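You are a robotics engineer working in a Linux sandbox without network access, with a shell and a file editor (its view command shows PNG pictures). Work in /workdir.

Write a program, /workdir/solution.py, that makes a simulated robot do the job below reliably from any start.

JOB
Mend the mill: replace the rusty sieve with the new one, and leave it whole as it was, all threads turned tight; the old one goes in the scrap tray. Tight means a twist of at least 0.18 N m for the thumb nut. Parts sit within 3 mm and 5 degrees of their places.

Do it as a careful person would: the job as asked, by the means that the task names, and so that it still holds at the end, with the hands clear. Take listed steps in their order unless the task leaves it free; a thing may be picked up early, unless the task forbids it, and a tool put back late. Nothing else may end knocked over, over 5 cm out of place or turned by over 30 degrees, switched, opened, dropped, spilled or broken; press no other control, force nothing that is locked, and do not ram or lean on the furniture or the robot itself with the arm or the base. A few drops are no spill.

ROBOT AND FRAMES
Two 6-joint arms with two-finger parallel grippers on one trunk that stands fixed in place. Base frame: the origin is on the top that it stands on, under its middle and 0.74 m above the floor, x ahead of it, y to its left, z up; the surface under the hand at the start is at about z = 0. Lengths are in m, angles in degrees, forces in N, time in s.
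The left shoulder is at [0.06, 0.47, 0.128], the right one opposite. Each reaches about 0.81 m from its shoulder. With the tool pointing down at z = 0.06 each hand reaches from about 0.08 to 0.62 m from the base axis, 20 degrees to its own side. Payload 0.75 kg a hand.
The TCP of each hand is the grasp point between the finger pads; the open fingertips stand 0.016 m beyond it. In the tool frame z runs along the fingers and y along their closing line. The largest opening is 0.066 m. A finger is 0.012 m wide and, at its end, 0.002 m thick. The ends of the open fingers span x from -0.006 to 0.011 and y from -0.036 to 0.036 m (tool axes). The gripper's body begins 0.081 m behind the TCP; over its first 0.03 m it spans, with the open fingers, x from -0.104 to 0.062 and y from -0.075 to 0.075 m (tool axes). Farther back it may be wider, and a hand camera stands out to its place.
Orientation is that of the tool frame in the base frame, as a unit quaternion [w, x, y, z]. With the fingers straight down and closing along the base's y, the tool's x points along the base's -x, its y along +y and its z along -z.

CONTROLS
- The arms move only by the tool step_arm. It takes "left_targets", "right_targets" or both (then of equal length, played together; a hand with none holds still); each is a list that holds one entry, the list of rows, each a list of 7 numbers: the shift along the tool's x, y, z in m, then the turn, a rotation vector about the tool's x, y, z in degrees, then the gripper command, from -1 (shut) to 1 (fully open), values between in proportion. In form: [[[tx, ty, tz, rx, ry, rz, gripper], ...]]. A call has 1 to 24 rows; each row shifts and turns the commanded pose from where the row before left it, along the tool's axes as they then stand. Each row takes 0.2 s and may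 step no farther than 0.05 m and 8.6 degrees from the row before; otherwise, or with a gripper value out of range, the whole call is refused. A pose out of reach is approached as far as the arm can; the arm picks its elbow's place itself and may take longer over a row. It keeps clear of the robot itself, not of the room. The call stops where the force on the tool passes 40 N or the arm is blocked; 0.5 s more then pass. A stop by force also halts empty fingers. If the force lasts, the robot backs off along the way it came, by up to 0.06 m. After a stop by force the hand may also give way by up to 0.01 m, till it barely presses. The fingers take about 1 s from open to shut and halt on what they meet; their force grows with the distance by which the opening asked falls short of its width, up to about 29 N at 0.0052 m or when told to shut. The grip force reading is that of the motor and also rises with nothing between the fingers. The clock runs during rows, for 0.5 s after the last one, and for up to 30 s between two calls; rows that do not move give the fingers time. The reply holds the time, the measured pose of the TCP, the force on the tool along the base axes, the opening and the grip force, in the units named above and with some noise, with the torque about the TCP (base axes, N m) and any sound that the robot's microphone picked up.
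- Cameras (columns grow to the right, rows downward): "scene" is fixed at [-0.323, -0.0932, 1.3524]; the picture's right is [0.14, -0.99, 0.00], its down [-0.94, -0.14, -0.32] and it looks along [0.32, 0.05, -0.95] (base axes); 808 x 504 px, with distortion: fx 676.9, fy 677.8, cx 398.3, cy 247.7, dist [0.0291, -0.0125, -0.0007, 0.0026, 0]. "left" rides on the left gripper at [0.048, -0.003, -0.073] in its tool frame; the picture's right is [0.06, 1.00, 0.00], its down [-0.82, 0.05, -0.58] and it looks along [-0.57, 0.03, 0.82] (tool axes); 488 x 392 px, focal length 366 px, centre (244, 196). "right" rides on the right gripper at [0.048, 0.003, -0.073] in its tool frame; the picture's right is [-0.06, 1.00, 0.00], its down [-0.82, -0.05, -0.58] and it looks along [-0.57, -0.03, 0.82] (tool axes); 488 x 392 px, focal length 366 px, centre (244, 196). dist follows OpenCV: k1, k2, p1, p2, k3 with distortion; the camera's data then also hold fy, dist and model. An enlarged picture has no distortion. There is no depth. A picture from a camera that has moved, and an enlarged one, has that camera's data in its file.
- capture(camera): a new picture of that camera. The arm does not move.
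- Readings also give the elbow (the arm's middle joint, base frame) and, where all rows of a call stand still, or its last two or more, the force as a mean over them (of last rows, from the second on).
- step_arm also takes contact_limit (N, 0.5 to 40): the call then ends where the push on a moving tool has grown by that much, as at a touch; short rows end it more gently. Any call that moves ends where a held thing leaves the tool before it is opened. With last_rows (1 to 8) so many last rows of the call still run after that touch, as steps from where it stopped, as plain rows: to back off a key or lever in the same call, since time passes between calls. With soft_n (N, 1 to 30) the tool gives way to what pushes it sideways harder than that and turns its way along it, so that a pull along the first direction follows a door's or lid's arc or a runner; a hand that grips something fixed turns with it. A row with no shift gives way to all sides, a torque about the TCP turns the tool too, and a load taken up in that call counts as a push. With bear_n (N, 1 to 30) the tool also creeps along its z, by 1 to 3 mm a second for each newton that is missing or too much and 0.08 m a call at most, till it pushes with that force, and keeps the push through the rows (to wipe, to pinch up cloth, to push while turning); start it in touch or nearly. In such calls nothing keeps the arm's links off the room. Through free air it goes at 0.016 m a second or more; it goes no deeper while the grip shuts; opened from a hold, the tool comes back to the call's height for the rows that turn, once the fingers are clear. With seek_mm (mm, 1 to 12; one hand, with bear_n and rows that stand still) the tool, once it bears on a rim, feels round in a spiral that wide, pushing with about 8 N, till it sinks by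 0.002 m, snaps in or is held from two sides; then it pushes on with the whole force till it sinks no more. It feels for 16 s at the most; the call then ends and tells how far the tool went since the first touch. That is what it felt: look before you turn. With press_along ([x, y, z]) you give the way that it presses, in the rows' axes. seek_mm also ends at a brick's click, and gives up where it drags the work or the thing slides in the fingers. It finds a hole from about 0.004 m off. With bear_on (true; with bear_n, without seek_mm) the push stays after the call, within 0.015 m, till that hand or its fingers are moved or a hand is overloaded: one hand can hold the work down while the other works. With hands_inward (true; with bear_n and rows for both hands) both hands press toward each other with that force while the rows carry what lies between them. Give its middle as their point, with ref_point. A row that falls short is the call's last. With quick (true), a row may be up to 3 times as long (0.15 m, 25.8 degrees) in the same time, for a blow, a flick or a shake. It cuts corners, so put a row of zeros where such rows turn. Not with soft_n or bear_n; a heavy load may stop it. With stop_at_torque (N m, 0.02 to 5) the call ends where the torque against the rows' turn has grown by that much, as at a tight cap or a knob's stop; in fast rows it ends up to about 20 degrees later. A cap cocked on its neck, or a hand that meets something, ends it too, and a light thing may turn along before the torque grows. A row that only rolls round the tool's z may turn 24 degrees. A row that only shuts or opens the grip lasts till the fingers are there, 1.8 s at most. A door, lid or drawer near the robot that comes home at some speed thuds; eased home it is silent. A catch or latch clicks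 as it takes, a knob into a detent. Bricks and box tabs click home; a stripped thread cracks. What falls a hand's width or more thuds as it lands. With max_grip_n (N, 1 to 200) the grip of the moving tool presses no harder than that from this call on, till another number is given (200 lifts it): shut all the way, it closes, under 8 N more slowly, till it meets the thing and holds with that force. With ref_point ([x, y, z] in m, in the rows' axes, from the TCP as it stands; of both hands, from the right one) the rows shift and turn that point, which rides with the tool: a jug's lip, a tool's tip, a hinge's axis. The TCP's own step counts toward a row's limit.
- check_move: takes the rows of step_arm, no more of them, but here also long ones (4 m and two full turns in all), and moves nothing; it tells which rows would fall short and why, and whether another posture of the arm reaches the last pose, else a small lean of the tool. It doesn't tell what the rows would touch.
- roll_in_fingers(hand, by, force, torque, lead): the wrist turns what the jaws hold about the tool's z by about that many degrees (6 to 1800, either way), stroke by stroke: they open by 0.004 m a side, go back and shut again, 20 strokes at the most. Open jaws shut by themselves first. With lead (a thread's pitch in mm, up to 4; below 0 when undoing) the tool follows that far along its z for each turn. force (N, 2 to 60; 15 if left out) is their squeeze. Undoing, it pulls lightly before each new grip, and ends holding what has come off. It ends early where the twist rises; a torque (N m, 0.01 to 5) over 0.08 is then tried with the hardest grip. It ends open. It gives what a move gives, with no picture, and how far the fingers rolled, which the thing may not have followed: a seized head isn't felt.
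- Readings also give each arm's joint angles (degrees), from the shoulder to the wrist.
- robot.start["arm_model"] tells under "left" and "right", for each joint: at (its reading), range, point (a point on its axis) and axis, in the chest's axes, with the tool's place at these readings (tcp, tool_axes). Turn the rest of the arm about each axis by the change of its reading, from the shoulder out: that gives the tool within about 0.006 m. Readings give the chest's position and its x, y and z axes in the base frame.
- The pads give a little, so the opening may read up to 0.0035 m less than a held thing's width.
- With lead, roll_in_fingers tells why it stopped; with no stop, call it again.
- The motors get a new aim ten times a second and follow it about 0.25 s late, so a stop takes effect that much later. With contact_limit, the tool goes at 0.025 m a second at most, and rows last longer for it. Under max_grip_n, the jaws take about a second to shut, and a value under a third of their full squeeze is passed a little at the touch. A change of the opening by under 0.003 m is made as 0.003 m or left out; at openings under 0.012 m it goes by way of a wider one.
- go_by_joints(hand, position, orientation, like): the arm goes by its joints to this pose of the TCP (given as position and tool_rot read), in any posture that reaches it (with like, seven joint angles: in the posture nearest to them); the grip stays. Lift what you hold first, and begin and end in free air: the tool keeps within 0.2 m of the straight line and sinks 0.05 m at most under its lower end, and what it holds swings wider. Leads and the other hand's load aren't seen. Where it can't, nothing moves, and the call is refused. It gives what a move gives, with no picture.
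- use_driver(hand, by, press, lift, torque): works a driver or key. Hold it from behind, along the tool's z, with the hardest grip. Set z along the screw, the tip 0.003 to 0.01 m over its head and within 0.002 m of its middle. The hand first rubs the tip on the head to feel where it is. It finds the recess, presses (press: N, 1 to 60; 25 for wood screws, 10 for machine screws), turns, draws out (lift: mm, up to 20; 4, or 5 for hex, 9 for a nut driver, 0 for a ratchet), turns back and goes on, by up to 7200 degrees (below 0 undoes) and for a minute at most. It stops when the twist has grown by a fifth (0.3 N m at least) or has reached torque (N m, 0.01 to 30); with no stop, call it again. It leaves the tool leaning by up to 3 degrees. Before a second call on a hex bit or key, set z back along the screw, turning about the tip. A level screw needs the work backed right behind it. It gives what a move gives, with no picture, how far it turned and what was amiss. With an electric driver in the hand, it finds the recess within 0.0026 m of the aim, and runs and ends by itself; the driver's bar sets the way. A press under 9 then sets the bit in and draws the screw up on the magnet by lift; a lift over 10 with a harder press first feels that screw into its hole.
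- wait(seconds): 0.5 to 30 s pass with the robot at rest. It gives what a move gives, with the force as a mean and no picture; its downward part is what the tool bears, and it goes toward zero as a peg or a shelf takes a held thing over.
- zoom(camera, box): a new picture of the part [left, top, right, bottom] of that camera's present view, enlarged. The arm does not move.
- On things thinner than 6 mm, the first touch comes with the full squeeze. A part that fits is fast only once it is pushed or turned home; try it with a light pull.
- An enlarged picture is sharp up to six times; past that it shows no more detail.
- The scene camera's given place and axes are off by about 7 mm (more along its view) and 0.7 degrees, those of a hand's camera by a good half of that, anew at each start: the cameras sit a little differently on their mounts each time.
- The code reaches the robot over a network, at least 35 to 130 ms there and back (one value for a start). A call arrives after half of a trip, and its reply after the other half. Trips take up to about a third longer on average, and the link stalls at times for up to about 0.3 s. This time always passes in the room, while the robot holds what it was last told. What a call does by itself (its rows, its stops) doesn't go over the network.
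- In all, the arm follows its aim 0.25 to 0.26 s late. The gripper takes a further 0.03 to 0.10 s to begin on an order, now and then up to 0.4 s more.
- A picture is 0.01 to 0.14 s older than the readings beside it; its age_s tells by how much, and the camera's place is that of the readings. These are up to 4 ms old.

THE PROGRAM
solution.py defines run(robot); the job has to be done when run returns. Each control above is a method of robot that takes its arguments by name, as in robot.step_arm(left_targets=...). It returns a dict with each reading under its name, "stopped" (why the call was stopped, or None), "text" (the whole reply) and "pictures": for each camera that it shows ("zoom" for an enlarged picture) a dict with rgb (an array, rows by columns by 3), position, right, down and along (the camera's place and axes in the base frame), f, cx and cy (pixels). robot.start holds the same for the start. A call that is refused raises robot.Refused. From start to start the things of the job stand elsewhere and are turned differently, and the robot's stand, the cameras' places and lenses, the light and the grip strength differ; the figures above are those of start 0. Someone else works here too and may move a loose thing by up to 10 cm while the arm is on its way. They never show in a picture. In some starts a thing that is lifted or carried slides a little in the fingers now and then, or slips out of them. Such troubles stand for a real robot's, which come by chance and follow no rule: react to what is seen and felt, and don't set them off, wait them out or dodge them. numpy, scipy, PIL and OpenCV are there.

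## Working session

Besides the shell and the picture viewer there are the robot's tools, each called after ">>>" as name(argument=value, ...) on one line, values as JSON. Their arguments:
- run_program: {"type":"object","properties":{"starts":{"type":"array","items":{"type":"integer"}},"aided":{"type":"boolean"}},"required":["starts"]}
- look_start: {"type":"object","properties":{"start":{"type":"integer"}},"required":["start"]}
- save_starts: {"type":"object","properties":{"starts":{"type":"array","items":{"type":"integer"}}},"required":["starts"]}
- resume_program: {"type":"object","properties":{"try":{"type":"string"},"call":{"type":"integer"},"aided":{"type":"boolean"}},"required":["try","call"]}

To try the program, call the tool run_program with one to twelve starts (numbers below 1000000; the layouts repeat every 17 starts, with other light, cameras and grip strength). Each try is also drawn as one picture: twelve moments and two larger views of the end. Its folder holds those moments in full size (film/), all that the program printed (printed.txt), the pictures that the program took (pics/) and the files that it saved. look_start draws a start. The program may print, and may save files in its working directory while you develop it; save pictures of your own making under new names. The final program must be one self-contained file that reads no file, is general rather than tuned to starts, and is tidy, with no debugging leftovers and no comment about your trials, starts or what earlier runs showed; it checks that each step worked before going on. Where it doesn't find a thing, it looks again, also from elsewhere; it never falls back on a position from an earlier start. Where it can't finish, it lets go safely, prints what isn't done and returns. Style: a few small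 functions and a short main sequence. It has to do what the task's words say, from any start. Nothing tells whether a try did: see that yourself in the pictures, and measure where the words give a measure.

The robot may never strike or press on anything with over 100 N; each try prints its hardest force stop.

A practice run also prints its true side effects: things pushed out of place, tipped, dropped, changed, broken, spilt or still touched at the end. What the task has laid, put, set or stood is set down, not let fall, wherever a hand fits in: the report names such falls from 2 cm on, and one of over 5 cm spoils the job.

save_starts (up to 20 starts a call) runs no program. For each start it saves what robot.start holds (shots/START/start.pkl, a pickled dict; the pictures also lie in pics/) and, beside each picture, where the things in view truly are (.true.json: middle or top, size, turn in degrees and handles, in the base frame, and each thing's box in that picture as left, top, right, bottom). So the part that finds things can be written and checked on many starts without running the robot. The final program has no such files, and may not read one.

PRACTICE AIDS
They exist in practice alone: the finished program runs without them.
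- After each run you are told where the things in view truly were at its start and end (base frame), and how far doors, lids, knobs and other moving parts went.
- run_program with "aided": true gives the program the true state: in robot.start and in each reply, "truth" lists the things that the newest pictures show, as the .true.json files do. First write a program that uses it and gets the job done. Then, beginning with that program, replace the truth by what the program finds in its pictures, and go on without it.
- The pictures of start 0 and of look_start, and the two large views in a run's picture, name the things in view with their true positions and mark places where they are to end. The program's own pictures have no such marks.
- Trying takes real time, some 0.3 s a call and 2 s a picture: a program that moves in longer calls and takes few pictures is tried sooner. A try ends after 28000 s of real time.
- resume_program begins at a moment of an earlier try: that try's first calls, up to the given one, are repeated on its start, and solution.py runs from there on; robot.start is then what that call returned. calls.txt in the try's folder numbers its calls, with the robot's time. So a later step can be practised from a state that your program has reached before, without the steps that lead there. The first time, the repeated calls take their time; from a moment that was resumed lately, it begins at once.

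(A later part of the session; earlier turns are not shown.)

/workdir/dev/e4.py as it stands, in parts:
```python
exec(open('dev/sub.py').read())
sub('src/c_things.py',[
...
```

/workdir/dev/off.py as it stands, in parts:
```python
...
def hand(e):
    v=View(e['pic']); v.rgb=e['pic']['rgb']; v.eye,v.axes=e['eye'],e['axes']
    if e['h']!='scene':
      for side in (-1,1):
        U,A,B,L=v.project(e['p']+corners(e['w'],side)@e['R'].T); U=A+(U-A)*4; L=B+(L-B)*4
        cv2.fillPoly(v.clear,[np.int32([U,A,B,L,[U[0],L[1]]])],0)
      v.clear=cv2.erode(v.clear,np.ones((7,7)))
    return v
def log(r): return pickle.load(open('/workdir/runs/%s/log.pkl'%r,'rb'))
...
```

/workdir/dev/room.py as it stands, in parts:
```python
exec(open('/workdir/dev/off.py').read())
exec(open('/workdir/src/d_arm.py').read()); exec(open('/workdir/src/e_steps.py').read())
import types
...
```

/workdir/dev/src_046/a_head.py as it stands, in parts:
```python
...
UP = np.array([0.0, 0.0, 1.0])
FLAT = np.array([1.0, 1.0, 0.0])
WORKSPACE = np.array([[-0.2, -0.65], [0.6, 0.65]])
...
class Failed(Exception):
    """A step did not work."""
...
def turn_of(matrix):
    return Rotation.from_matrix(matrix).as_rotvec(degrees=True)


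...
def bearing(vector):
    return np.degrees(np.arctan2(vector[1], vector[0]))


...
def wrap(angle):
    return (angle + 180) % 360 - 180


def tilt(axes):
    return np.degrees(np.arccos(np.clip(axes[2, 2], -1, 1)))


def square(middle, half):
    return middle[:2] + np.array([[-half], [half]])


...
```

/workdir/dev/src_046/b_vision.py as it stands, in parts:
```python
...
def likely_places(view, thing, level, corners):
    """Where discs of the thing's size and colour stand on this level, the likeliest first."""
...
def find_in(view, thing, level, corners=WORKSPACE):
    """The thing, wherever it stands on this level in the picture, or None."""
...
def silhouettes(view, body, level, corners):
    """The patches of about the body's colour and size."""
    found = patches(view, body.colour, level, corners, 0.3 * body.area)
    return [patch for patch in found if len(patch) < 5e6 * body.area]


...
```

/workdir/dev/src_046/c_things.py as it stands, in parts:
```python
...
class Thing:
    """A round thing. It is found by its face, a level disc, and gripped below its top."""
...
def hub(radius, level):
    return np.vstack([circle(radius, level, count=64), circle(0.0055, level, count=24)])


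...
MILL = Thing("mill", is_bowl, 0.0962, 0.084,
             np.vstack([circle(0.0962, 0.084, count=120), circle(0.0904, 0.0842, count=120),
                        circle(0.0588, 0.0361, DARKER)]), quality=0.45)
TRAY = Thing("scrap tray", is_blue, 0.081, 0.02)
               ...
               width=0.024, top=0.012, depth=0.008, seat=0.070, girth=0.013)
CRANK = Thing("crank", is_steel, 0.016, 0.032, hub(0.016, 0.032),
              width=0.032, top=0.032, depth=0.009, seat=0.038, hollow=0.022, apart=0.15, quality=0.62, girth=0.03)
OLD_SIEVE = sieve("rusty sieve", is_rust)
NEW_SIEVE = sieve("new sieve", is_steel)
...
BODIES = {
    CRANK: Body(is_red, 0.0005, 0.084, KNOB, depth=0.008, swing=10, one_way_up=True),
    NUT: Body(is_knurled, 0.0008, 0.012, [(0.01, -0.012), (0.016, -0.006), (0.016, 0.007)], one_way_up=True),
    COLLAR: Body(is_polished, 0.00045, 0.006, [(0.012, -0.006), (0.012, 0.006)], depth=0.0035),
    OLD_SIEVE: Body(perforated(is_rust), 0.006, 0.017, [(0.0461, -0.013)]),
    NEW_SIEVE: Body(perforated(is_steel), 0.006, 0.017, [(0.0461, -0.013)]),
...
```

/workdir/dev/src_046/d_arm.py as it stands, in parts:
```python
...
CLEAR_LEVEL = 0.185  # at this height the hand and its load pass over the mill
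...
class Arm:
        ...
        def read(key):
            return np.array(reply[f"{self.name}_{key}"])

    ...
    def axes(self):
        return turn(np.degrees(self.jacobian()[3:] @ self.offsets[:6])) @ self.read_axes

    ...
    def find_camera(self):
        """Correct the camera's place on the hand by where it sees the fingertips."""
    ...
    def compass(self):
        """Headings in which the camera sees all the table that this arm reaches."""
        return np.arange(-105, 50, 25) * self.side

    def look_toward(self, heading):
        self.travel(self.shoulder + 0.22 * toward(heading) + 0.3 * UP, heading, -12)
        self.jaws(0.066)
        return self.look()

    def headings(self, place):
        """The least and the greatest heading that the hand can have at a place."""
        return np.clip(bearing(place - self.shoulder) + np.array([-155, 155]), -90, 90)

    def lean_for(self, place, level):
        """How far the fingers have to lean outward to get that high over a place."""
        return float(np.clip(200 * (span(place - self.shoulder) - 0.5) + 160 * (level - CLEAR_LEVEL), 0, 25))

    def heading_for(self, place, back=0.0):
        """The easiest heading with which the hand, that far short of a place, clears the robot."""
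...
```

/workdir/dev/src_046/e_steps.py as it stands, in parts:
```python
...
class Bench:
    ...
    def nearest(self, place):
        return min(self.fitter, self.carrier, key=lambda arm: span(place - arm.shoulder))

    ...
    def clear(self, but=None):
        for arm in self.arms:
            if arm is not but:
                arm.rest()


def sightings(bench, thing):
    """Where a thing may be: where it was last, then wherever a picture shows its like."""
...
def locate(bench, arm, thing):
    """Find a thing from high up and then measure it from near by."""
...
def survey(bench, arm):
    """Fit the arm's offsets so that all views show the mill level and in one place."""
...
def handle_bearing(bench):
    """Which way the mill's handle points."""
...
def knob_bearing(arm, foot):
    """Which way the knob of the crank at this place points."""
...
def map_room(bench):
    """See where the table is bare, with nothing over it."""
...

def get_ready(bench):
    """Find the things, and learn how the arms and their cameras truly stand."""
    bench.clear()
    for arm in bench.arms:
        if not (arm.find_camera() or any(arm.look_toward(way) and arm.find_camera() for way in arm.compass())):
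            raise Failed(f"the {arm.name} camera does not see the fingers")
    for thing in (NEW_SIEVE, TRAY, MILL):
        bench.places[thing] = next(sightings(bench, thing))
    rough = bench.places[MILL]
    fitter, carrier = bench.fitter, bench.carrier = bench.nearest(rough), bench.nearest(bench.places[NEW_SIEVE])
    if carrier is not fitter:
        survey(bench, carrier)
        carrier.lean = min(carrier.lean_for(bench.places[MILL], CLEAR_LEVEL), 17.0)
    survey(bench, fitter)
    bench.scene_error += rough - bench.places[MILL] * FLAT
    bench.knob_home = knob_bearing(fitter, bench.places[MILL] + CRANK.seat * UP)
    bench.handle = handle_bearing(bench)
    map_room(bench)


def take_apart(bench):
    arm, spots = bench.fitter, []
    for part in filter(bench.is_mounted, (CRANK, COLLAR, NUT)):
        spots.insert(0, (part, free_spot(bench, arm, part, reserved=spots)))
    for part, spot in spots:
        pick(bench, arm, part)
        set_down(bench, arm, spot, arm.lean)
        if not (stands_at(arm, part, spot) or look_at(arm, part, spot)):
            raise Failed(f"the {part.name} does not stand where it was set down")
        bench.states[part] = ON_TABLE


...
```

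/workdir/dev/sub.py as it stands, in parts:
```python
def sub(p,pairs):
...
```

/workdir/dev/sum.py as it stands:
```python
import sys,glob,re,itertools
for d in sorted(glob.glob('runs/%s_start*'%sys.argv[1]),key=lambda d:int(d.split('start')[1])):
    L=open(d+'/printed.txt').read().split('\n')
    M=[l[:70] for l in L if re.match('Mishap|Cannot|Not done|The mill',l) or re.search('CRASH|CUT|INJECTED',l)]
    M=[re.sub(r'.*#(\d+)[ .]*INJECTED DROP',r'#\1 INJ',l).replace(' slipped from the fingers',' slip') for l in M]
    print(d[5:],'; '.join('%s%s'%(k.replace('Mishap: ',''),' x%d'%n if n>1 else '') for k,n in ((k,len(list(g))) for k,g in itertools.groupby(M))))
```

```bash
cd /workdir; python3 dev/sum.py 046 | cut -c1-250; K='thumb nut' python3 dev/bias.py 046 | tail -20; grep -n "FAILED\|ATTEMPT" runs/046_start89/printed.txt | cut -c1-200
```

```text
046_start75 the thumb nut is not where it was.; The mill is mended.
046_start80 The mill is mended.
046_start81 The mill is mended.
046_start82 the rusty sieve slip.; the crank slip.; The mill is mended.
046_start83 the thumb nut has shifted in the fingers.; The mill is mended.
046_start84 the left hand does not get to its place.; The mill is mended.
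046_start85 the brass collar is not where it was.; The mill is mended.
046_start86 the rusty sieve slip.; The mill is mended.
046_start87 The mill is mended.
046_start88 the new sieve is not where it was.; The mill is mended.
046_start89 the new sieve was not found. x8; 1087.2 #960 CUT SHORT
046_start90 The mill is mended.
046_start75 h  81 [-1.4 -0.2 -1.5  1.  -0.2  nan  nan] seen 0.34 F
046_start80 h  78 [-0.4 -0.4  0.1  0.   0.2  nan  nan] seen 0.34 F
046_start81 h  88 [-1.7  0.4  0.4 -0.9  0.2  nan  nan] seen 0.35 F
046_start82 h  90 [-0.1 -0.3  0.3 -1.6  0.5  nan  nan] seen 0.26 F
046_start83 h  88 [-0.2 -0.6 -0.4  0.7  0.1  nan  nan] seen 0.29 F
046_start84 h  85 [ 0.5 -0.8  0.8  0.6  0.1  nan  nan] seen 0.27 F
046_start85 h  85 [-0.7 -0.8  0.  -0.1  0.1  nan  nan] seen 0.31 F
046_start86 h  90 [-0.1 -0.2 -0.1 -0.8 -0.1  nan  nan] seen 0.34 F
046_start87 h  84 [ 0.  -0.  -0.2 -0.4  0.5  nan  nan] seen 0.30 F
046_start88 h  82 [-0.4 -0.2  0.1 -0.5  0.1  nan  nan] seen 0.25 F
046_start90 h  81 [-0.3 -0.8 -0.7  0.2  0.1  nan  nan] seen 0.39 F
new sieve 11 [-0.5 -0.2  0.3 -0.1  0.4 -0.2  0.5] [0.5 0.4 0.5 0.2 0.3 0.7 0.4]
crank 11 [-0.8  0.2 -0.1 -0.6  0.4  0.8  0. ] [1.5 0.7 0.5 0.5 0.2 0.4 0.3]
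brass collar 11 [ 0.6  0.2  0.2 -0.9  0.3  0.7 -0.4] [0.5 0.5 0.3 0.4 0.2 0.4 0.4]
thumb nut 11 [-0.3 -0.3  0.  -0.1  0.1  nan  nan] [0.6 0.4 0.6 0.7 0.2 nan nan]
1:   0.0 #0 ATTEMPT 0 1
50:  80.2 #80 ATTEMPT 1 1
184: 405.6 #377 ATTEMPT 2 1
209: 468.1 #433 ATTEMPT 3 1
241: 534.0 #494 . . . FAILED the new sieve was not found
243: 534.0 #494 ATTEMPT 3 2
275: 613.1 #560 . FAILED the new sieve was not found
277: 613.1 #560 ATTEMPT 3 2
309: 692.1 #627 . FAILED the new sieve was not found
311: 692.1 #627 ATTEMPT 3 2
343: 771.0 #693 . FAILED the new sieve was not found
345: 771.0 #693 ATTEMPT 3 2
377: 849.4 #759 . FAILED the new sieve was not found
379: 849.4 #759 ATTEMPT 3 2
411: 929.4 #826 . FAILED the new sieve was not found
413: 929.4 #826 ATTEMPT 3 2
445:1008.1 #893 . FAILED the new sieve was not found
447:1008.1 #893 ATTEMPT 3 2
479:1087.2 #960 . FAILED the new sieve was not found
481:1087.2 #960 ATTEMPT 3 2/workdir/dev/bias.py:24: RuntimeWarning: All-NaN slice encountered
  for k,v in R.items(): print(k,len(v),np.nanmedian(v,0),np.nanstd(v,0))
numpy/lib/_nanfunctions_impl.py:2015: RuntimeWarning: Degrees of freedom <= 0 for slice.
  var = nanvar(a, axis=axis, dtype=dtype, out=out, ddof=ddof,
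```

```bash
cd /workdir && sed -n '1,12p;209,276p' runs/046_start89/printed.txt | cut -c1-230; cat dev/off.py; cat dev/show.py
```

```text
   0.0 #0 ATTEMPT 0 1
   0.0 #0 > get_ready 
   6.1 #3 . < find_camera left = True [-1.5 -0.2 -2.7]
   6.1 #4 . < find_camera right = True [ 1.3 -1.3 -0. ]
   6.1 #5 . < find_in new sieve 0 = Fit([ 452.4 -218.4    0.9] tilt 4.9 q 0.60 seen 1.00) pic 2 true [  21 -238    0] yaw -76.0 tilt 0
   6.1 #6 . < find_in scrap tray 0 = Fit([ 231.8 -248.3    0. ] tilt 0.0 q 1.00 seen 1.00) pic 3 true [ 234 -237    0] yaw -54.0 tilt 0
   6.1 #7 . < find_in mill 0 = Fit([213.   55.9  -6.6] tilt 0.9 q 0.96 seen 1.00) pic 4 true [210 118   0] yaw -88.0 tilt 0
   6.1 #7 . > survey right
   6.1 #7 . . > locate right mill
  10.8 #9 . . . < find_in mill 0 = Fit([206.   80.1   3.1] tilt 2.1 q 0.89 seen 0.92) pic 5 true [210 118   0] yaw -88.0 tilt 0
  10.8 #9 . . < locate right mill = [208.2  78.    3. ]
  12.1 #11 . . < fit_thing mill [208.2  78.    0. ] = Fit([206.4  79.    1.8] tilt 2.3 q 0.84 seen 0.87) pic 6 true [210 118   0] yaw -88.0 tilt 0
 468.1 #433 ATTEMPT 3 1
 468.1 #433 > put_on new sieve
 468.1 #433 . > locate right mill
 471.1 #435 . . < find_in mill -0.0005998 = Fit([212.   65.5  -0.5] tilt 0.1 q 0.96 seen 0.94) pic 75 true [210 115   0] yaw -88.0 tilt 0
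 471.1 #435 . < locate right mill = [212.2  65.5  -0.5]
 474.1 #437 . > mill_stands right
 474.1 #438 . . < fit_thing mill [212.2  65.5  -0.6] = Fit([212.5  65.5   0. ] tilt 0.1 q 0.97 seen 0.34) pic 76 true [210 115   0] yaw -88.0 tilt 0
 474.1 #438 . < mill_stands right = True
 474.1 #438 . > pick right new sieve
 474.1 #438 . . > locate right new sieve
 480.7 #443 . . . < find_in new sieve -0.0005998 = None pic 77 true [  21 -238    0] yaw -76.0 tilt 0
 484.4 #446 . . . < find_in new sieve 0 = None pic 78 true [  21 -238    0] yaw -76.0 tilt 0
 484.4 #447 . . . < find_in new sieve 0 = Fit([ 454.8 -204.7   -1.5] tilt 5.2 q 0.62 seen 1.00) pic 79 true [  21 -238    0] yaw -76.0 tilt 0
 488.2 #450 . . . < find_in new sieve -0.0005998 = None pic 80 true [  21 -238    0] yaw -76.0 tilt 0
 491.6 #453 . . . < find_in new sieve 0 = Fit([ 454.3 -204.4   -0.9] tilt 5.4 q 0.59 seen 1.00) pic 81 true [  21 -238    0] yaw -76.0 tilt 0
 495.0 #456 . . . < find_in new sieve -0.0005998 = None pic 82 true [  21 -238    0] yaw -76.0 tilt 0
 498.4 #459 . . . < find_in new sieve 0 = Fit([ 454.4 -204.1   -4.4] tilt 2.7 q 0.58 seen 0.47) pic 83 true [  21 -238    0] yaw -76.0 tilt 0
 501.9 #462 . . . < find_in new sieve -0.0005998 = None pic 84 true [  21 -238    0] yaw -76.0 tilt 0
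 506.1 #465 . . . < find_in new sieve 0 = Fit([  19.5 -238.1    2.4] tilt 0.1 q 0.80 seen 1.00) pic 85 true [  21 -238    0] yaw -76.0 tilt 0
 507.6 #467 . . . < find_in new sieve 0 = Fit([  20.3 -239.4    1.9] tilt 0.1 q 0.81 seen 0.99) pic 86 true [  21 -238    0] yaw -76.0 tilt 0
 509.2 #469 . . . < find_in new sieve 0 = Fit([  19.7 -240.9    0.9] tilt 0.3 q 0.84 seen 0.59) pic 87 true [  21 -238    0] yaw -76.0 tilt 0
 510.8 #471 . . . < find_in new sieve 0 = None pic 88 true [  21 -238    0] yaw -76.0 tilt 0
 512.4 #473 . . . < find_in new sieve 0 = None pic 89 true [  21 -238    0] yaw -76.0 tilt 0
 514.1 #475 . . . < find_in new sieve 0 = None pic 90 true [  21 -238    0] yaw -76.0 tilt 0
 515.8 #477 . . . < find_in new sieve 0 = None pic 91 true [  21 -238    0] yaw -76.0 tilt 0
 524.2 #482 . . . < find_in new sieve 0 = None pic 92 true [  21 -238    0] yaw -76.0 tilt 0
 525.8 #484 . . . < find_in new sieve 0 = None pic 93 true [  21 -238    0] yaw -76.0 tilt 0
 527.5 #486 . . . < find_in new sieve 0 = None pic 94 true [  21 -238    0] yaw -76.0 tilt 0
 529.1 #488 . . . < find_in new sieve 0 = None pic 95 true [  21 -238    0] yaw -76.0 tilt 0
 530.8 #490 . . . < find_in new sieve 0 = None pic 96 true [  21 -238    0] yaw -76.0 tilt 0
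 532.4 #492 . . . < find_in new sieve 0 = None pic 97 true [  21 -238    0] yaw -76.0 tilt 0
 534.0 #494 . . . < find_in new sieve 0 = None pic 98 true [  21 -238    0] yaw -76.0 tilt 0
 534.0 #494 . . . FAILED the new sieve was not found
Mishap: the new sieve was not found.
 534.0 #494 ATTEMPT 3 2
 534.0 #494 > back_off 
 536.9 #495 > retrieve new sieve
 536.9 #495 . > locate left mill
 540.9 #498 . . < find_in mill -0.001065 = Fit([215.4  68.9  -1.4] tilt 0.2 q 0.95 seen 0.98) pic 99 true [210 115   0] yaw -88.0 tilt 0
 540.9 #498 . < locate left mill = [215.7  68.7  -1.4]
 540.9 #498 . > stands_at left new sieve [215.7  68.7  34.6]
 540.9 #499 . . < fit_thing new sieve [215.7  68.7  34.6] = Fit([212.9  74.8  44.7] tilt 0.1 q 0.77 seen 1.00) pic 100 true [  21 -238    0] yaw -76.0 tilt 0
 540.9 #499 . < stands_at left new sieve [215.7  68.7  34.6] = False
 548.1 #504 . < find_in new sieve -0.0005998 = None pic 101 true [  21 -238    0] yaw -76.0 tilt 0
 548.1 #504 . > measure_fallen right new sieve [ 452.  -218.4   50. ] 0.33 30
 559.3 #512 .   pics 102 .. {'centre': [0.021, -0.238, 0.012], 'yaw': -76.0, 'tilt': 0}
 563.5 #514 . > measure_fallen left new sieve [215.7  68.7  50. ] 0.33 30
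 573.2 #523 .   pics 106 .. {'centre': [0.021, -0.238, 0.012], 'yaw': -76.0, 'tilt': 0}
 578.4 #526 . < find_in new sieve 0 = None pic 110 true [  21 -238    0] yaw -76.0 tilt 0
 578.4 #527 . < find_in new sieve 0 = Fit([ 454.6 -204.7   -1.2] tilt 5.1 q 0.60 seen 1.00) pic 111 true [  21 -238    0] yaw -76.0 tilt 0
 578.4 #528 . < find_in new sieve 0 = Fit([ 454.4 -204.4   -0.9] tilt 5.3 q 0.58 seen 1.00) pic 112 true [  21 -238    0] yaw -76.0 tilt 0
 578.4 #529 . < find_in new sieve 0 = Fit([ 454.4 -204.2   -4.3] tilt 2.6 q 0.57 seen 0.47) pic 113 true [  21 -238    0] yaw -76.0 tilt 0
 584.0 #532 . < find_in new sieve 0 = Fit([  19.3 -238.     2.2] tilt 0.1 q 0.80 seen 1.00) pic 114 true [  21 -238    0] yaw -76.0 tilt 0
 585.8 #534 . < find_in new sieve 0 = Fit([  20.1 -239.2    2. ] tilt 0.2 q 0.80 seen 0.99) pic 115 true [  21 -238    0] yaw -76.0 tilt 0
 587.6 #536 . < find_in new sieve 0 = Fit([  19.8 -240.8    1. ] tilt 0.3 q 0.81 seen 0.61) pic 116 true [  21 -238    0] yaw -76.0 tilt 0
 589.4 #538 . < find_in new sieve 0 = None pic 117 true [  21 -238    0] yaw -76.0 tilt 0
 591.2 #540 . < find_in new sieve 0 = None pic 118 true [  21 -238    0] yaw -76.0 tilt 0
 593.1 #542 . < find_in new sieve 0 = None pic 119 true [  21 -238    0] yaw -76.0 tilt 0
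 594.9 #544 . < find_in new sieve 0 = None pic 120 true [  21 -238    0] yaw -76.0 tilt 0
 602.0 #548 . < find_in new sieve 0 = Fit([  21.7 -234.3    0.7] tilt 0.1 q 0.86 seen 0.23) pic 121 true [  21 -238    0] yaw -76.0 tilt 0
 603.8 #550 . < find_in new sieve 0 = None pic 122 true [  21 -238    0] yaw -76.0 tilt 0
 605.6 #552 . < find_in new sieve 0 = None pic 123 true [  21 -238    0] yaw -76.0 tilt 0
 607.5 #554 . < find_in new sieve 0 = None pic 124 true [  21 -238    0] yaw -76.0 tilt 0
 609.3 #556 . < find_in new sieve 0 = None pic 125 true [  21 -238    0] yaw -76.0 tilt 0
 611.2 #558 . < find_in new sieve 0 = None pic 126 true [  21 -238    0] yaw -76.0 tilt 0
 613.1 #560 . < find_in new sieve 0 = None pic 127 true [  21 -238    0] yaw -76.0 tilt 0
 613.1 #560 . FAILED the new sieve was not found
Mishap: the new sieve was not found.
import pickle,json,glob,cv2,numpy as np
np.set_printoptions(precision=2,suppress=True,linewidth=220)
for f in sorted(glob.glob('/workdir/src/[a-c]_*.py')): exec(open(f).read())
def scene(s):
    d=pickle.load(open('/workdir/shots/%d/start.pkl'%s,'rb'))['pictures']['scene']
    K=np.array([[d['f'],0,d['cx']],[0,d['fy'],d['cy']],[0,0,1]]); d=dict(d); d['rgb']=cv2.undistort(d['rgb'],K,np.array(d['dist'],float))
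    t=json.load(open(glob.glob('/workdir/shots/%d/pics/*scene.true.json'%s)[0]))
    t=[v for v in t.values() if isinstance(v,list)][0]
    v=View(d); v.rgb=d['rgb']; return v,{x['name']:x for x in t}
def corners(width,side): return np.array([[0.0121,0.0104,-0.004],[0.0087,0,0.016],[-0.0018,0,0.016],[-0.0089,0.0019,-0.004]])*[1,side,1]+[0,side*width/2,0]
def hand(e):
    v=View(e['pic']); v.rgb=e['pic']['rgb']; v.eye,v.axes=e['eye'],e['axes']
    if e['h']!='scene':
      for side in (-1,1):
        U,A,B,L=v.project(e['p']+corners(e['w'],side)@e['R'].T); U=A+(U-A)*4; L=B+(L-B)*4
        cv2.fillPoly(v.clear,[np.int32([U,A,B,L,[U[0],L[1]]])],0)
      v.clear=cv2.erode(v.clear,np.ones((7,7)))
    return v
def log(r): return pickle.load(open('/workdir/runs/%s/log.pkl'%r,'rb'))
def draw(view,O,p,R,k=1,im=None,col=(0,255,0)):
    if im is None: im=cv2.resize(view.rgb[:,:,::-1],None,fx=k,fy=k,interpolation=cv2.INTER_CUBIC)
    for u in view.project(p+O[:,:3]@R.T):
        u=np.round((u+.5)*k-.5).astype(int)
        if 0<=u[0]<im.shape[1] and 0<=u[1]<im.shape[0]: cv2.circle(im,tuple(map(int,u)),1 if k>1 else 0,col,-1)
    return im
def grid(ims,cols,name='/workdir/dev/m.png'):
    ims=list(ims)
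    while len(ims)%cols: ims.append(0*ims[0])
    cv2.imwrite(name,np.vstack([np.hstack(ims[i:i+cols]) for i in range(0,len(ims),cols)]))
# usage: show.py cols scale run:idx ...   (draws logged fits)
import sys
exec(open('/workdir/dev/off.py').read())
TH={t.name:t for t in (MILL,TRAY,NUT,COLLAR,CRANK,OLD_SIEVE,NEW_SIEVE)}
cols,k=int(sys.argv[1]),float(sys.argv[2]); ims=[]; C={}
for a in sys.argv[3:]:
    r,ii=a.split(':'); r=r.replace('_','_start'); L=C.setdefault(r,None) or log(r); C[r]=L
    for i in map(int,ii.split(',')):
        e=L[i]; v=hand(e); kk=k*488/v.rgb.shape[1]
        im=cv2.resize(v.rgb[:,:,::-1],None,fx=kk,fy=kk,interpolation=cv2.INTER_CUBIC if kk>1 else cv2.INTER_AREA); txt=''
        for n,f in e.get('fits',[]):
            if f and n in TH and TH[n].outline is not None: draw(v,TH[n].outline[::2],f[0],f[1],kk,im)
            txt+=' %s'%(f and round(f[2],2))
        if e.get('body') and e['body'][1]:
            b=BODIES[TH[e['body'][0]]]; m,a=e['body'][1]; R=Rotation.align_vectors([a],[UP])[0].as_matrix()
            draw(v,np.vstack([circle(r,z,count=30) for r,z in b.profile]),m,R,kk,im)
        cv2.putText(im,'%s:%d %s%s'%(r[9:],i,e['tag'][:24],txt),(3,14),0,0.5,(0,255,0),1)
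        o=np.zeros((int(392*k),int(488*k),3),np.uint8); h,w=min(o.shape[0],im.shape[0]),min(o.shape[1],im.shape[1]); o[:h,:w]=im[:h,:w]; ims.append(o)
grid(ims,cols)
```

```bash
cd /workdir && python3 dev/show.py 3 1.0 046_89:2,77,79,85,100,81
```

```text
(no output)
```

View /workdir/dev/m.png

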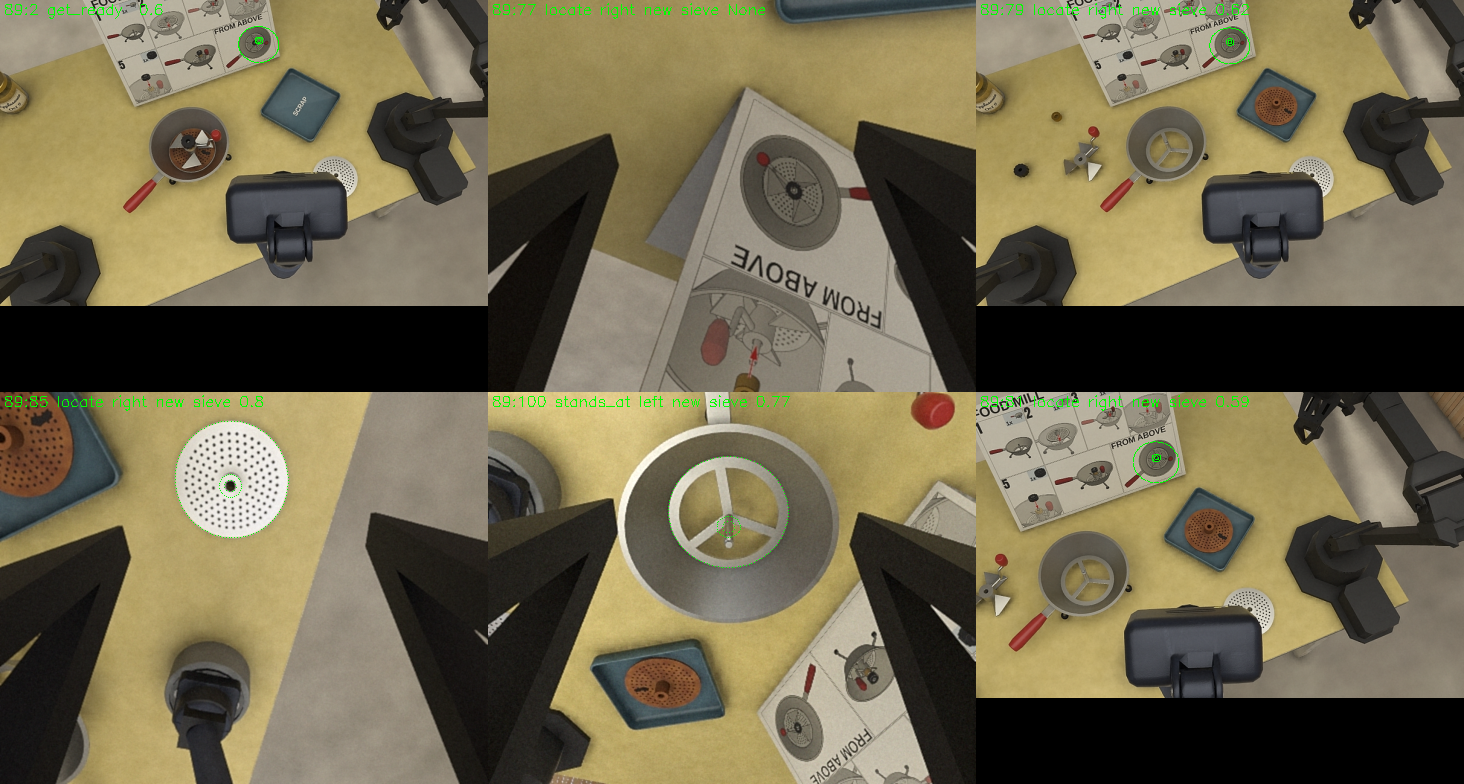

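```bash
cd /workdir && cat > dev/t8.py <<'E'
exec(open('/workdir/dev/off.py').read())
L=log('046_start89')
for i in (2,79,81):
    v=hand(L[i])
    for p in likely_places(v,NEW_SIEVE,0.0,WORKSPACE):
        f=find_in(v,NEW_SIEVE,0.0,square(p,0.09))
        print(i,p,f and (f.place,f.quality,f.seen,tilt(f.axes)), [len(x) for x in silhouettes(v,BODIES[NEW_SIEVE],0.004,square(p,0.09))])
E
python3 dev/t8.py; grep -n -B12 -A14 "FAILED" runs/046_start84/printed.txt | cut -c1-420
```

```text
2 [ 0.45 -0.22  0.  ] (array([ 0.45, -0.22,  0.  ]), np.float64(0.5945121951219512), np.float64(1.0), np.float64(4.94191751108236)) []
2 [0.43 0.11 0.  ] None []
2 [ 0.02 -0.25  0.  ] (array([ 0.02, -0.25,  0.  ]), np.float64(0.6554878048780488), np.float64(1.0), np.float64(0.3485789574800103)) [3288]
79 [ 0.45 -0.22  0.  ] (array([ 0.45, -0.22,  0.  ]), np.float64(0.5975609756097561), np.float64(1.0), np.float64(4.905707059871385)) []
79 [0.43 0.11 0.  ] None []
79 [0.19 0.05 0.  ] None []
81 [ 0.45 -0.22  0.  ] (array([ 0.45, -0.22,  0.  ]), np.float64(0.5823170731707317), np.float64(1.0), np.float64(5.2286740558449445)) []
81 [0.43 0.11 0.  ] None []
81 [0.19 0.05 0.  ] None []
58-  79.0 #82 . > pick left thumb nut
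59-  79.0 #82 . . > unscrew left
60-  79.0 #82 . . . . > locate left mill
61-  84.1 #85 . . . . . < find_in mill -0.001318 = Fit([222.8  15.3  -1.4] tilt 0.2 q 0.87 seen 1.00) pic 39 true [210  60   0] yaw -77.0 tilt 0
62-  84.1 #85 . . . . < locate left mill = [223.1  15.   -1.4]
63-  87.7 #89 . . . . < fit_thing thumb nut [223.1  15.   83.6] = Fit([222.5  14.6  80.5] tilt 0.0 q 0.82 seen 1.00) pic 40 true [222  12  82] yaw -77.0 tilt 0
64-  93.8 #95 . . . . < sink left [222.5  14.6 101.5] = None -0.1,0.5,30.5|14,6 0.1,0.5,21.3|19,5 0.2,-0.1,12.1|12,7 0.4,-0.4,6.7|12,7 0.5,-0.4,3.5|12,6 0.1,-0.1,0.3|11,6
65-  93.8 #95 . . . < meet_nut left -90 0.085 = 0.08184
66-  97.9 #98 . . . < roll left -175.3 = None twist -0.06 push 6 w 0.0289
67- 101.8 #101 . . . < roll left 174.9 = None twist 0.04 push -4 w 0.0459
68- 101.8 #102 . . . . < fit_thing thumb nut [222.5  14.6  80.5] = Fit([222.4  14.6  81.5] tilt 0.1 q 0.93 seen 1.00) pic 41 true [222  12  83] yaw 103.0 tilt 0
69- 101.8 #102 . . . . < sink left [222.4  14.6 102.5] = None
70: 111.8 #114 . . . . FAILED the left hand does not get to its place
71-Mishap: the left hand does not get to its place.
72- 111.8 #114 ATTEMPT 1 2
73- 111.8 #114 > back_off 
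74- 117.0 #119 . < rise left 0.025 = None 0.2,1.1,1.8|2,-5 0.6,-0.4,4.1|6,-4 1.2,-1.4,1.9|9,6 0.2,-0.2,-2.0|5,4 -0.4,0.4,-2.4|0,-1 -1.5,2.2,-1.9|-2,-6 -1.1,1.4,-0.7|5,-4 -0.3,-0.5,2.3|8,-5 0.3,-2.0,3.6|7,6 -0.5,1.1,-4.2|7,3 0.2,1.6,1.0|3,-4 0.4,1.2,0.5|5,-2 -0.5,0.7,-19.5|-12,-8 0.2,-0.9,-7.8|-13,-9 0.2,-0.7,1.3|-14,-8
75- 122.5 #122 > retrieve thumb nut
76- 122.5 #122 . > locate left mill
77- 127.2 #126 . . < find_in mill -0.001318 = Fit([223.2  15.2  -1.7] tilt 0.2 q 0.88 seen 1.00) pic 42 true [210  60   0] yaw -77.0 tilt 0
78- 127.2 #126 . < locate left mill = [223.4  15.   -1.7]
79- 127.2 #126 . > stands_at left thumb nut [223.4  15.   87.8]
80- 127.2 #127 . . < fit_thing thumb nut [223.4  15.   87.8] = Fit([223.   16.7  83.7] tilt 0.3 q 0.97 seen 1.00) pic 43 true [222  12  83] yaw 103.0 tilt 0
81- 127.2 #127 . < stands_at left thumb nut [223.4  15.   87.8] = True
82- 127.2 #127 > take_apart 
83- 127.2 #127 . > free_spot left crank
84- 127.2 #127 . < free_spot left crank = [225.  240.   -1.3]
```

```bash
cd /workdir && cat > /tmp/e.py <<'E'
exec(open('dev/sub.py').read())
sub('src/e_steps.py',[(("def get_ready(bench):","def take_apart(bench):"),'''def get_ready(bench):
    """Find the things, and learn how the arms and their cameras truly stand."""
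    bench.clear()
    for arm in bench.arms:
        retries = (arm.look_toward(heading) and arm.find_camera() for heading in arm.compass())
        if not (arm.find_camera() or any(retries)):
            raise Failed(f"the {arm.name} camera does not see the fingers")
    for thing in (TRAY, MILL):
        bench.places[thing] = next(sightings(bench, thing))
    rough = bench.places[MILL]
    bench.fitter, bench.carrier = bench.nearest(rough), bench.nearest(bench.places[TRAY])
    if bench.carrier is not bench.fitter:
        survey(bench, bench.carrier)
        bench.carrier.lean = min(bench.carrier.lean_for(bench.places[MILL], CLEAR_LEVEL), 17.0)
    survey(bench, bench.fitter)
    bench.scene_error += rough - bench.places[MILL] * FLAT
    bench.knob_home = knob_bearing(bench.fitter, bench.places[MILL] + CRANK.seat * UP)
    bench.handle = handle_bearing(bench)
    locate(bench, bench.carrier, NEW_SIEVE)
    map_room(bench)


''')])
E
cat dev/sub.py; python3 /tmp/e.py; grep -n -A26 "^def get_ready" src/e_steps.py; awk 'length>110{print FILENAME":"FNR": "$0}' src/*.py
```

```text
def sub(p,pairs):
    s=open(p).read()
    for a,b in pairs:
        if isinstance(a,tuple):
            i=s.index(a[0]); j=s.index(a[1],i) if a[1] else len(s); s=s[:i]+b+s[j:]
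        else:
            assert s.count(a)==1,(p,a,s.count(a)); s=s.replace(a,b)
    open(p,'w').write(s)
565:def get_ready(bench):
566-    """Find the things, and learn how the arms and their cameras truly stand."""
567-    bench.clear()
568-    for arm in bench.arms:
569-        retries = (arm.look_toward(heading) and arm.find_camera() for heading in arm.compass())
570-        if not (arm.find_camera() or any(retries)):
571-            raise Failed(f"the {arm.name} camera does not see the fingers")
572-    for thing in (TRAY, MILL):
573-        bench.places[thing] = next(sightings(bench, thing))
574-    rough = bench.places[MILL]
575-    bench.fitter, bench.carrier = bench.nearest(rough), bench.nearest(bench.places[TRAY])
576-    if bench.carrier is not bench.fitter:
577-        survey(bench, bench.carrier)
578-        bench.carrier.lean = min(bench.carrier.lean_for(bench.places[MILL], CLEAR_LEVEL), 17.0)
579-    survey(bench, bench.fitter)
580-    bench.scene_error += rough - bench.places[MILL] * FLAT
581-    bench.knob_home = knob_bearing(bench.fitter, bench.places[MILL] + CRANK.seat * UP)
582-    bench.handle = handle_bearing(bench)
583-    locate(bench, bench.carrier, NEW_SIEVE)
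584-    map_room(bench)
585-
586-
587-def take_apart(bench):
588-    arm, spots = bench.fitter, []
589-    for part in filter(bench.is_mounted, (CRANK, COLLAR, NUT)):
590-        spots.insert(0, (part, free_spot(bench, arm, part, reserved=spots)))
591-    for part, spot in spots:
src/b_vision.py:228:     """Planes through the camera that touch a patch: each one's normal, its part to the right, and its offset."""
src/c_things.py:36:     return cv2.morphologyEx(np.float32(image), operation, cv2.getStructuringElement(cv2.MORPH_ELLIPSE, (size, size)))
src/c_things.py:112:               width=0.032, top=0.032, depth=0.009, seat=0.038, hollow=0.022, apart=0.15, quality=0.62, girth=0.03)
src/d_arm.py:124:             if np.linalg.norm(place - self.place) < 0.015 and np.linalg.norm(turn_of(axes.T @ self.axes)) < 2.5:
src/e_steps.py:466:     heading = np.clip(wrap(2 * bearing(way)) / 2, *arm.headings(middle)) if outward < 5 else arm.heading_for(middle)
```

```bash
cd /workdir && cat > /tmp/e.py <<'E'
exec(open('dev/sub.py').read())
sub('src/b_vision.py',[('''    """Planes through the camera that touch a patch: each one's normal, its part to the right, and its offset."""''',
'''    """Planes through the camera that touch a patch: the normal, its part to the right, and the offset."""''')])
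sub('src/c_things.py',[('''    return cv2.morphologyEx(np.float32(image), operation, cv2.getStructuringElement(cv2.MORPH_ELLIPSE, (size, size)))''',
'''    disc = cv2.getStructuringElement(cv2.MORPH_ELLIPSE, (size, size))
    return cv2.morphologyEx(np.float32(image), operation, disc)'''),
('''CRANK = Thing("crank", is_steel, 0.016, 0.032, hub(0.016, 0.032),
              width=0.032, top=0.032, depth=0.009, seat=0.038, hollow=0.022, apart=0.15, quality=0.62, girth=0.03)''',
'''CRANK = Thing("crank", is_steel, 0.016, 0.032, hub(0.016, 0.032), width=0.032, top=0.032, depth=0.009,
              seat=0.038, hollow=0.022, apart=0.15, quality=0.62, girth=0.03)''')])
sub('src/d_arm.py',[('''            if np.linalg.norm(place - self.place) < 0.015 and np.linalg.norm(turn_of(axes.T @ self.axes)) < 2.5:
''','''            askew = np.linalg.norm(turn_of(axes.T @ self.axes))
            if np.linalg.norm(place - self.place) < 0.015 and askew < 2.5:
''')])
sub('src/e_steps.py',[('''    heading = np.clip(wrap(2 * bearing(way)) / 2, *arm.headings(middle)) if outward < 5 else arm.heading_for(middle)
''','''    heading = wrap(2 * bearing(way)) / 2 if outward < 5 else arm.heading_for(middle)
    heading = np.clip(heading, *arm.headings(middle))
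''')])
E
python3 /tmp/e.py; awk 'length>110{print FILENAME":"FNR": "$0}' src/*.py; sh dev/build.sh "MAXPICS=300"; rm -rf dev/src_047; cp -r src dev/src_047
```

```text
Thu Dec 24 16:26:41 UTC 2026
```

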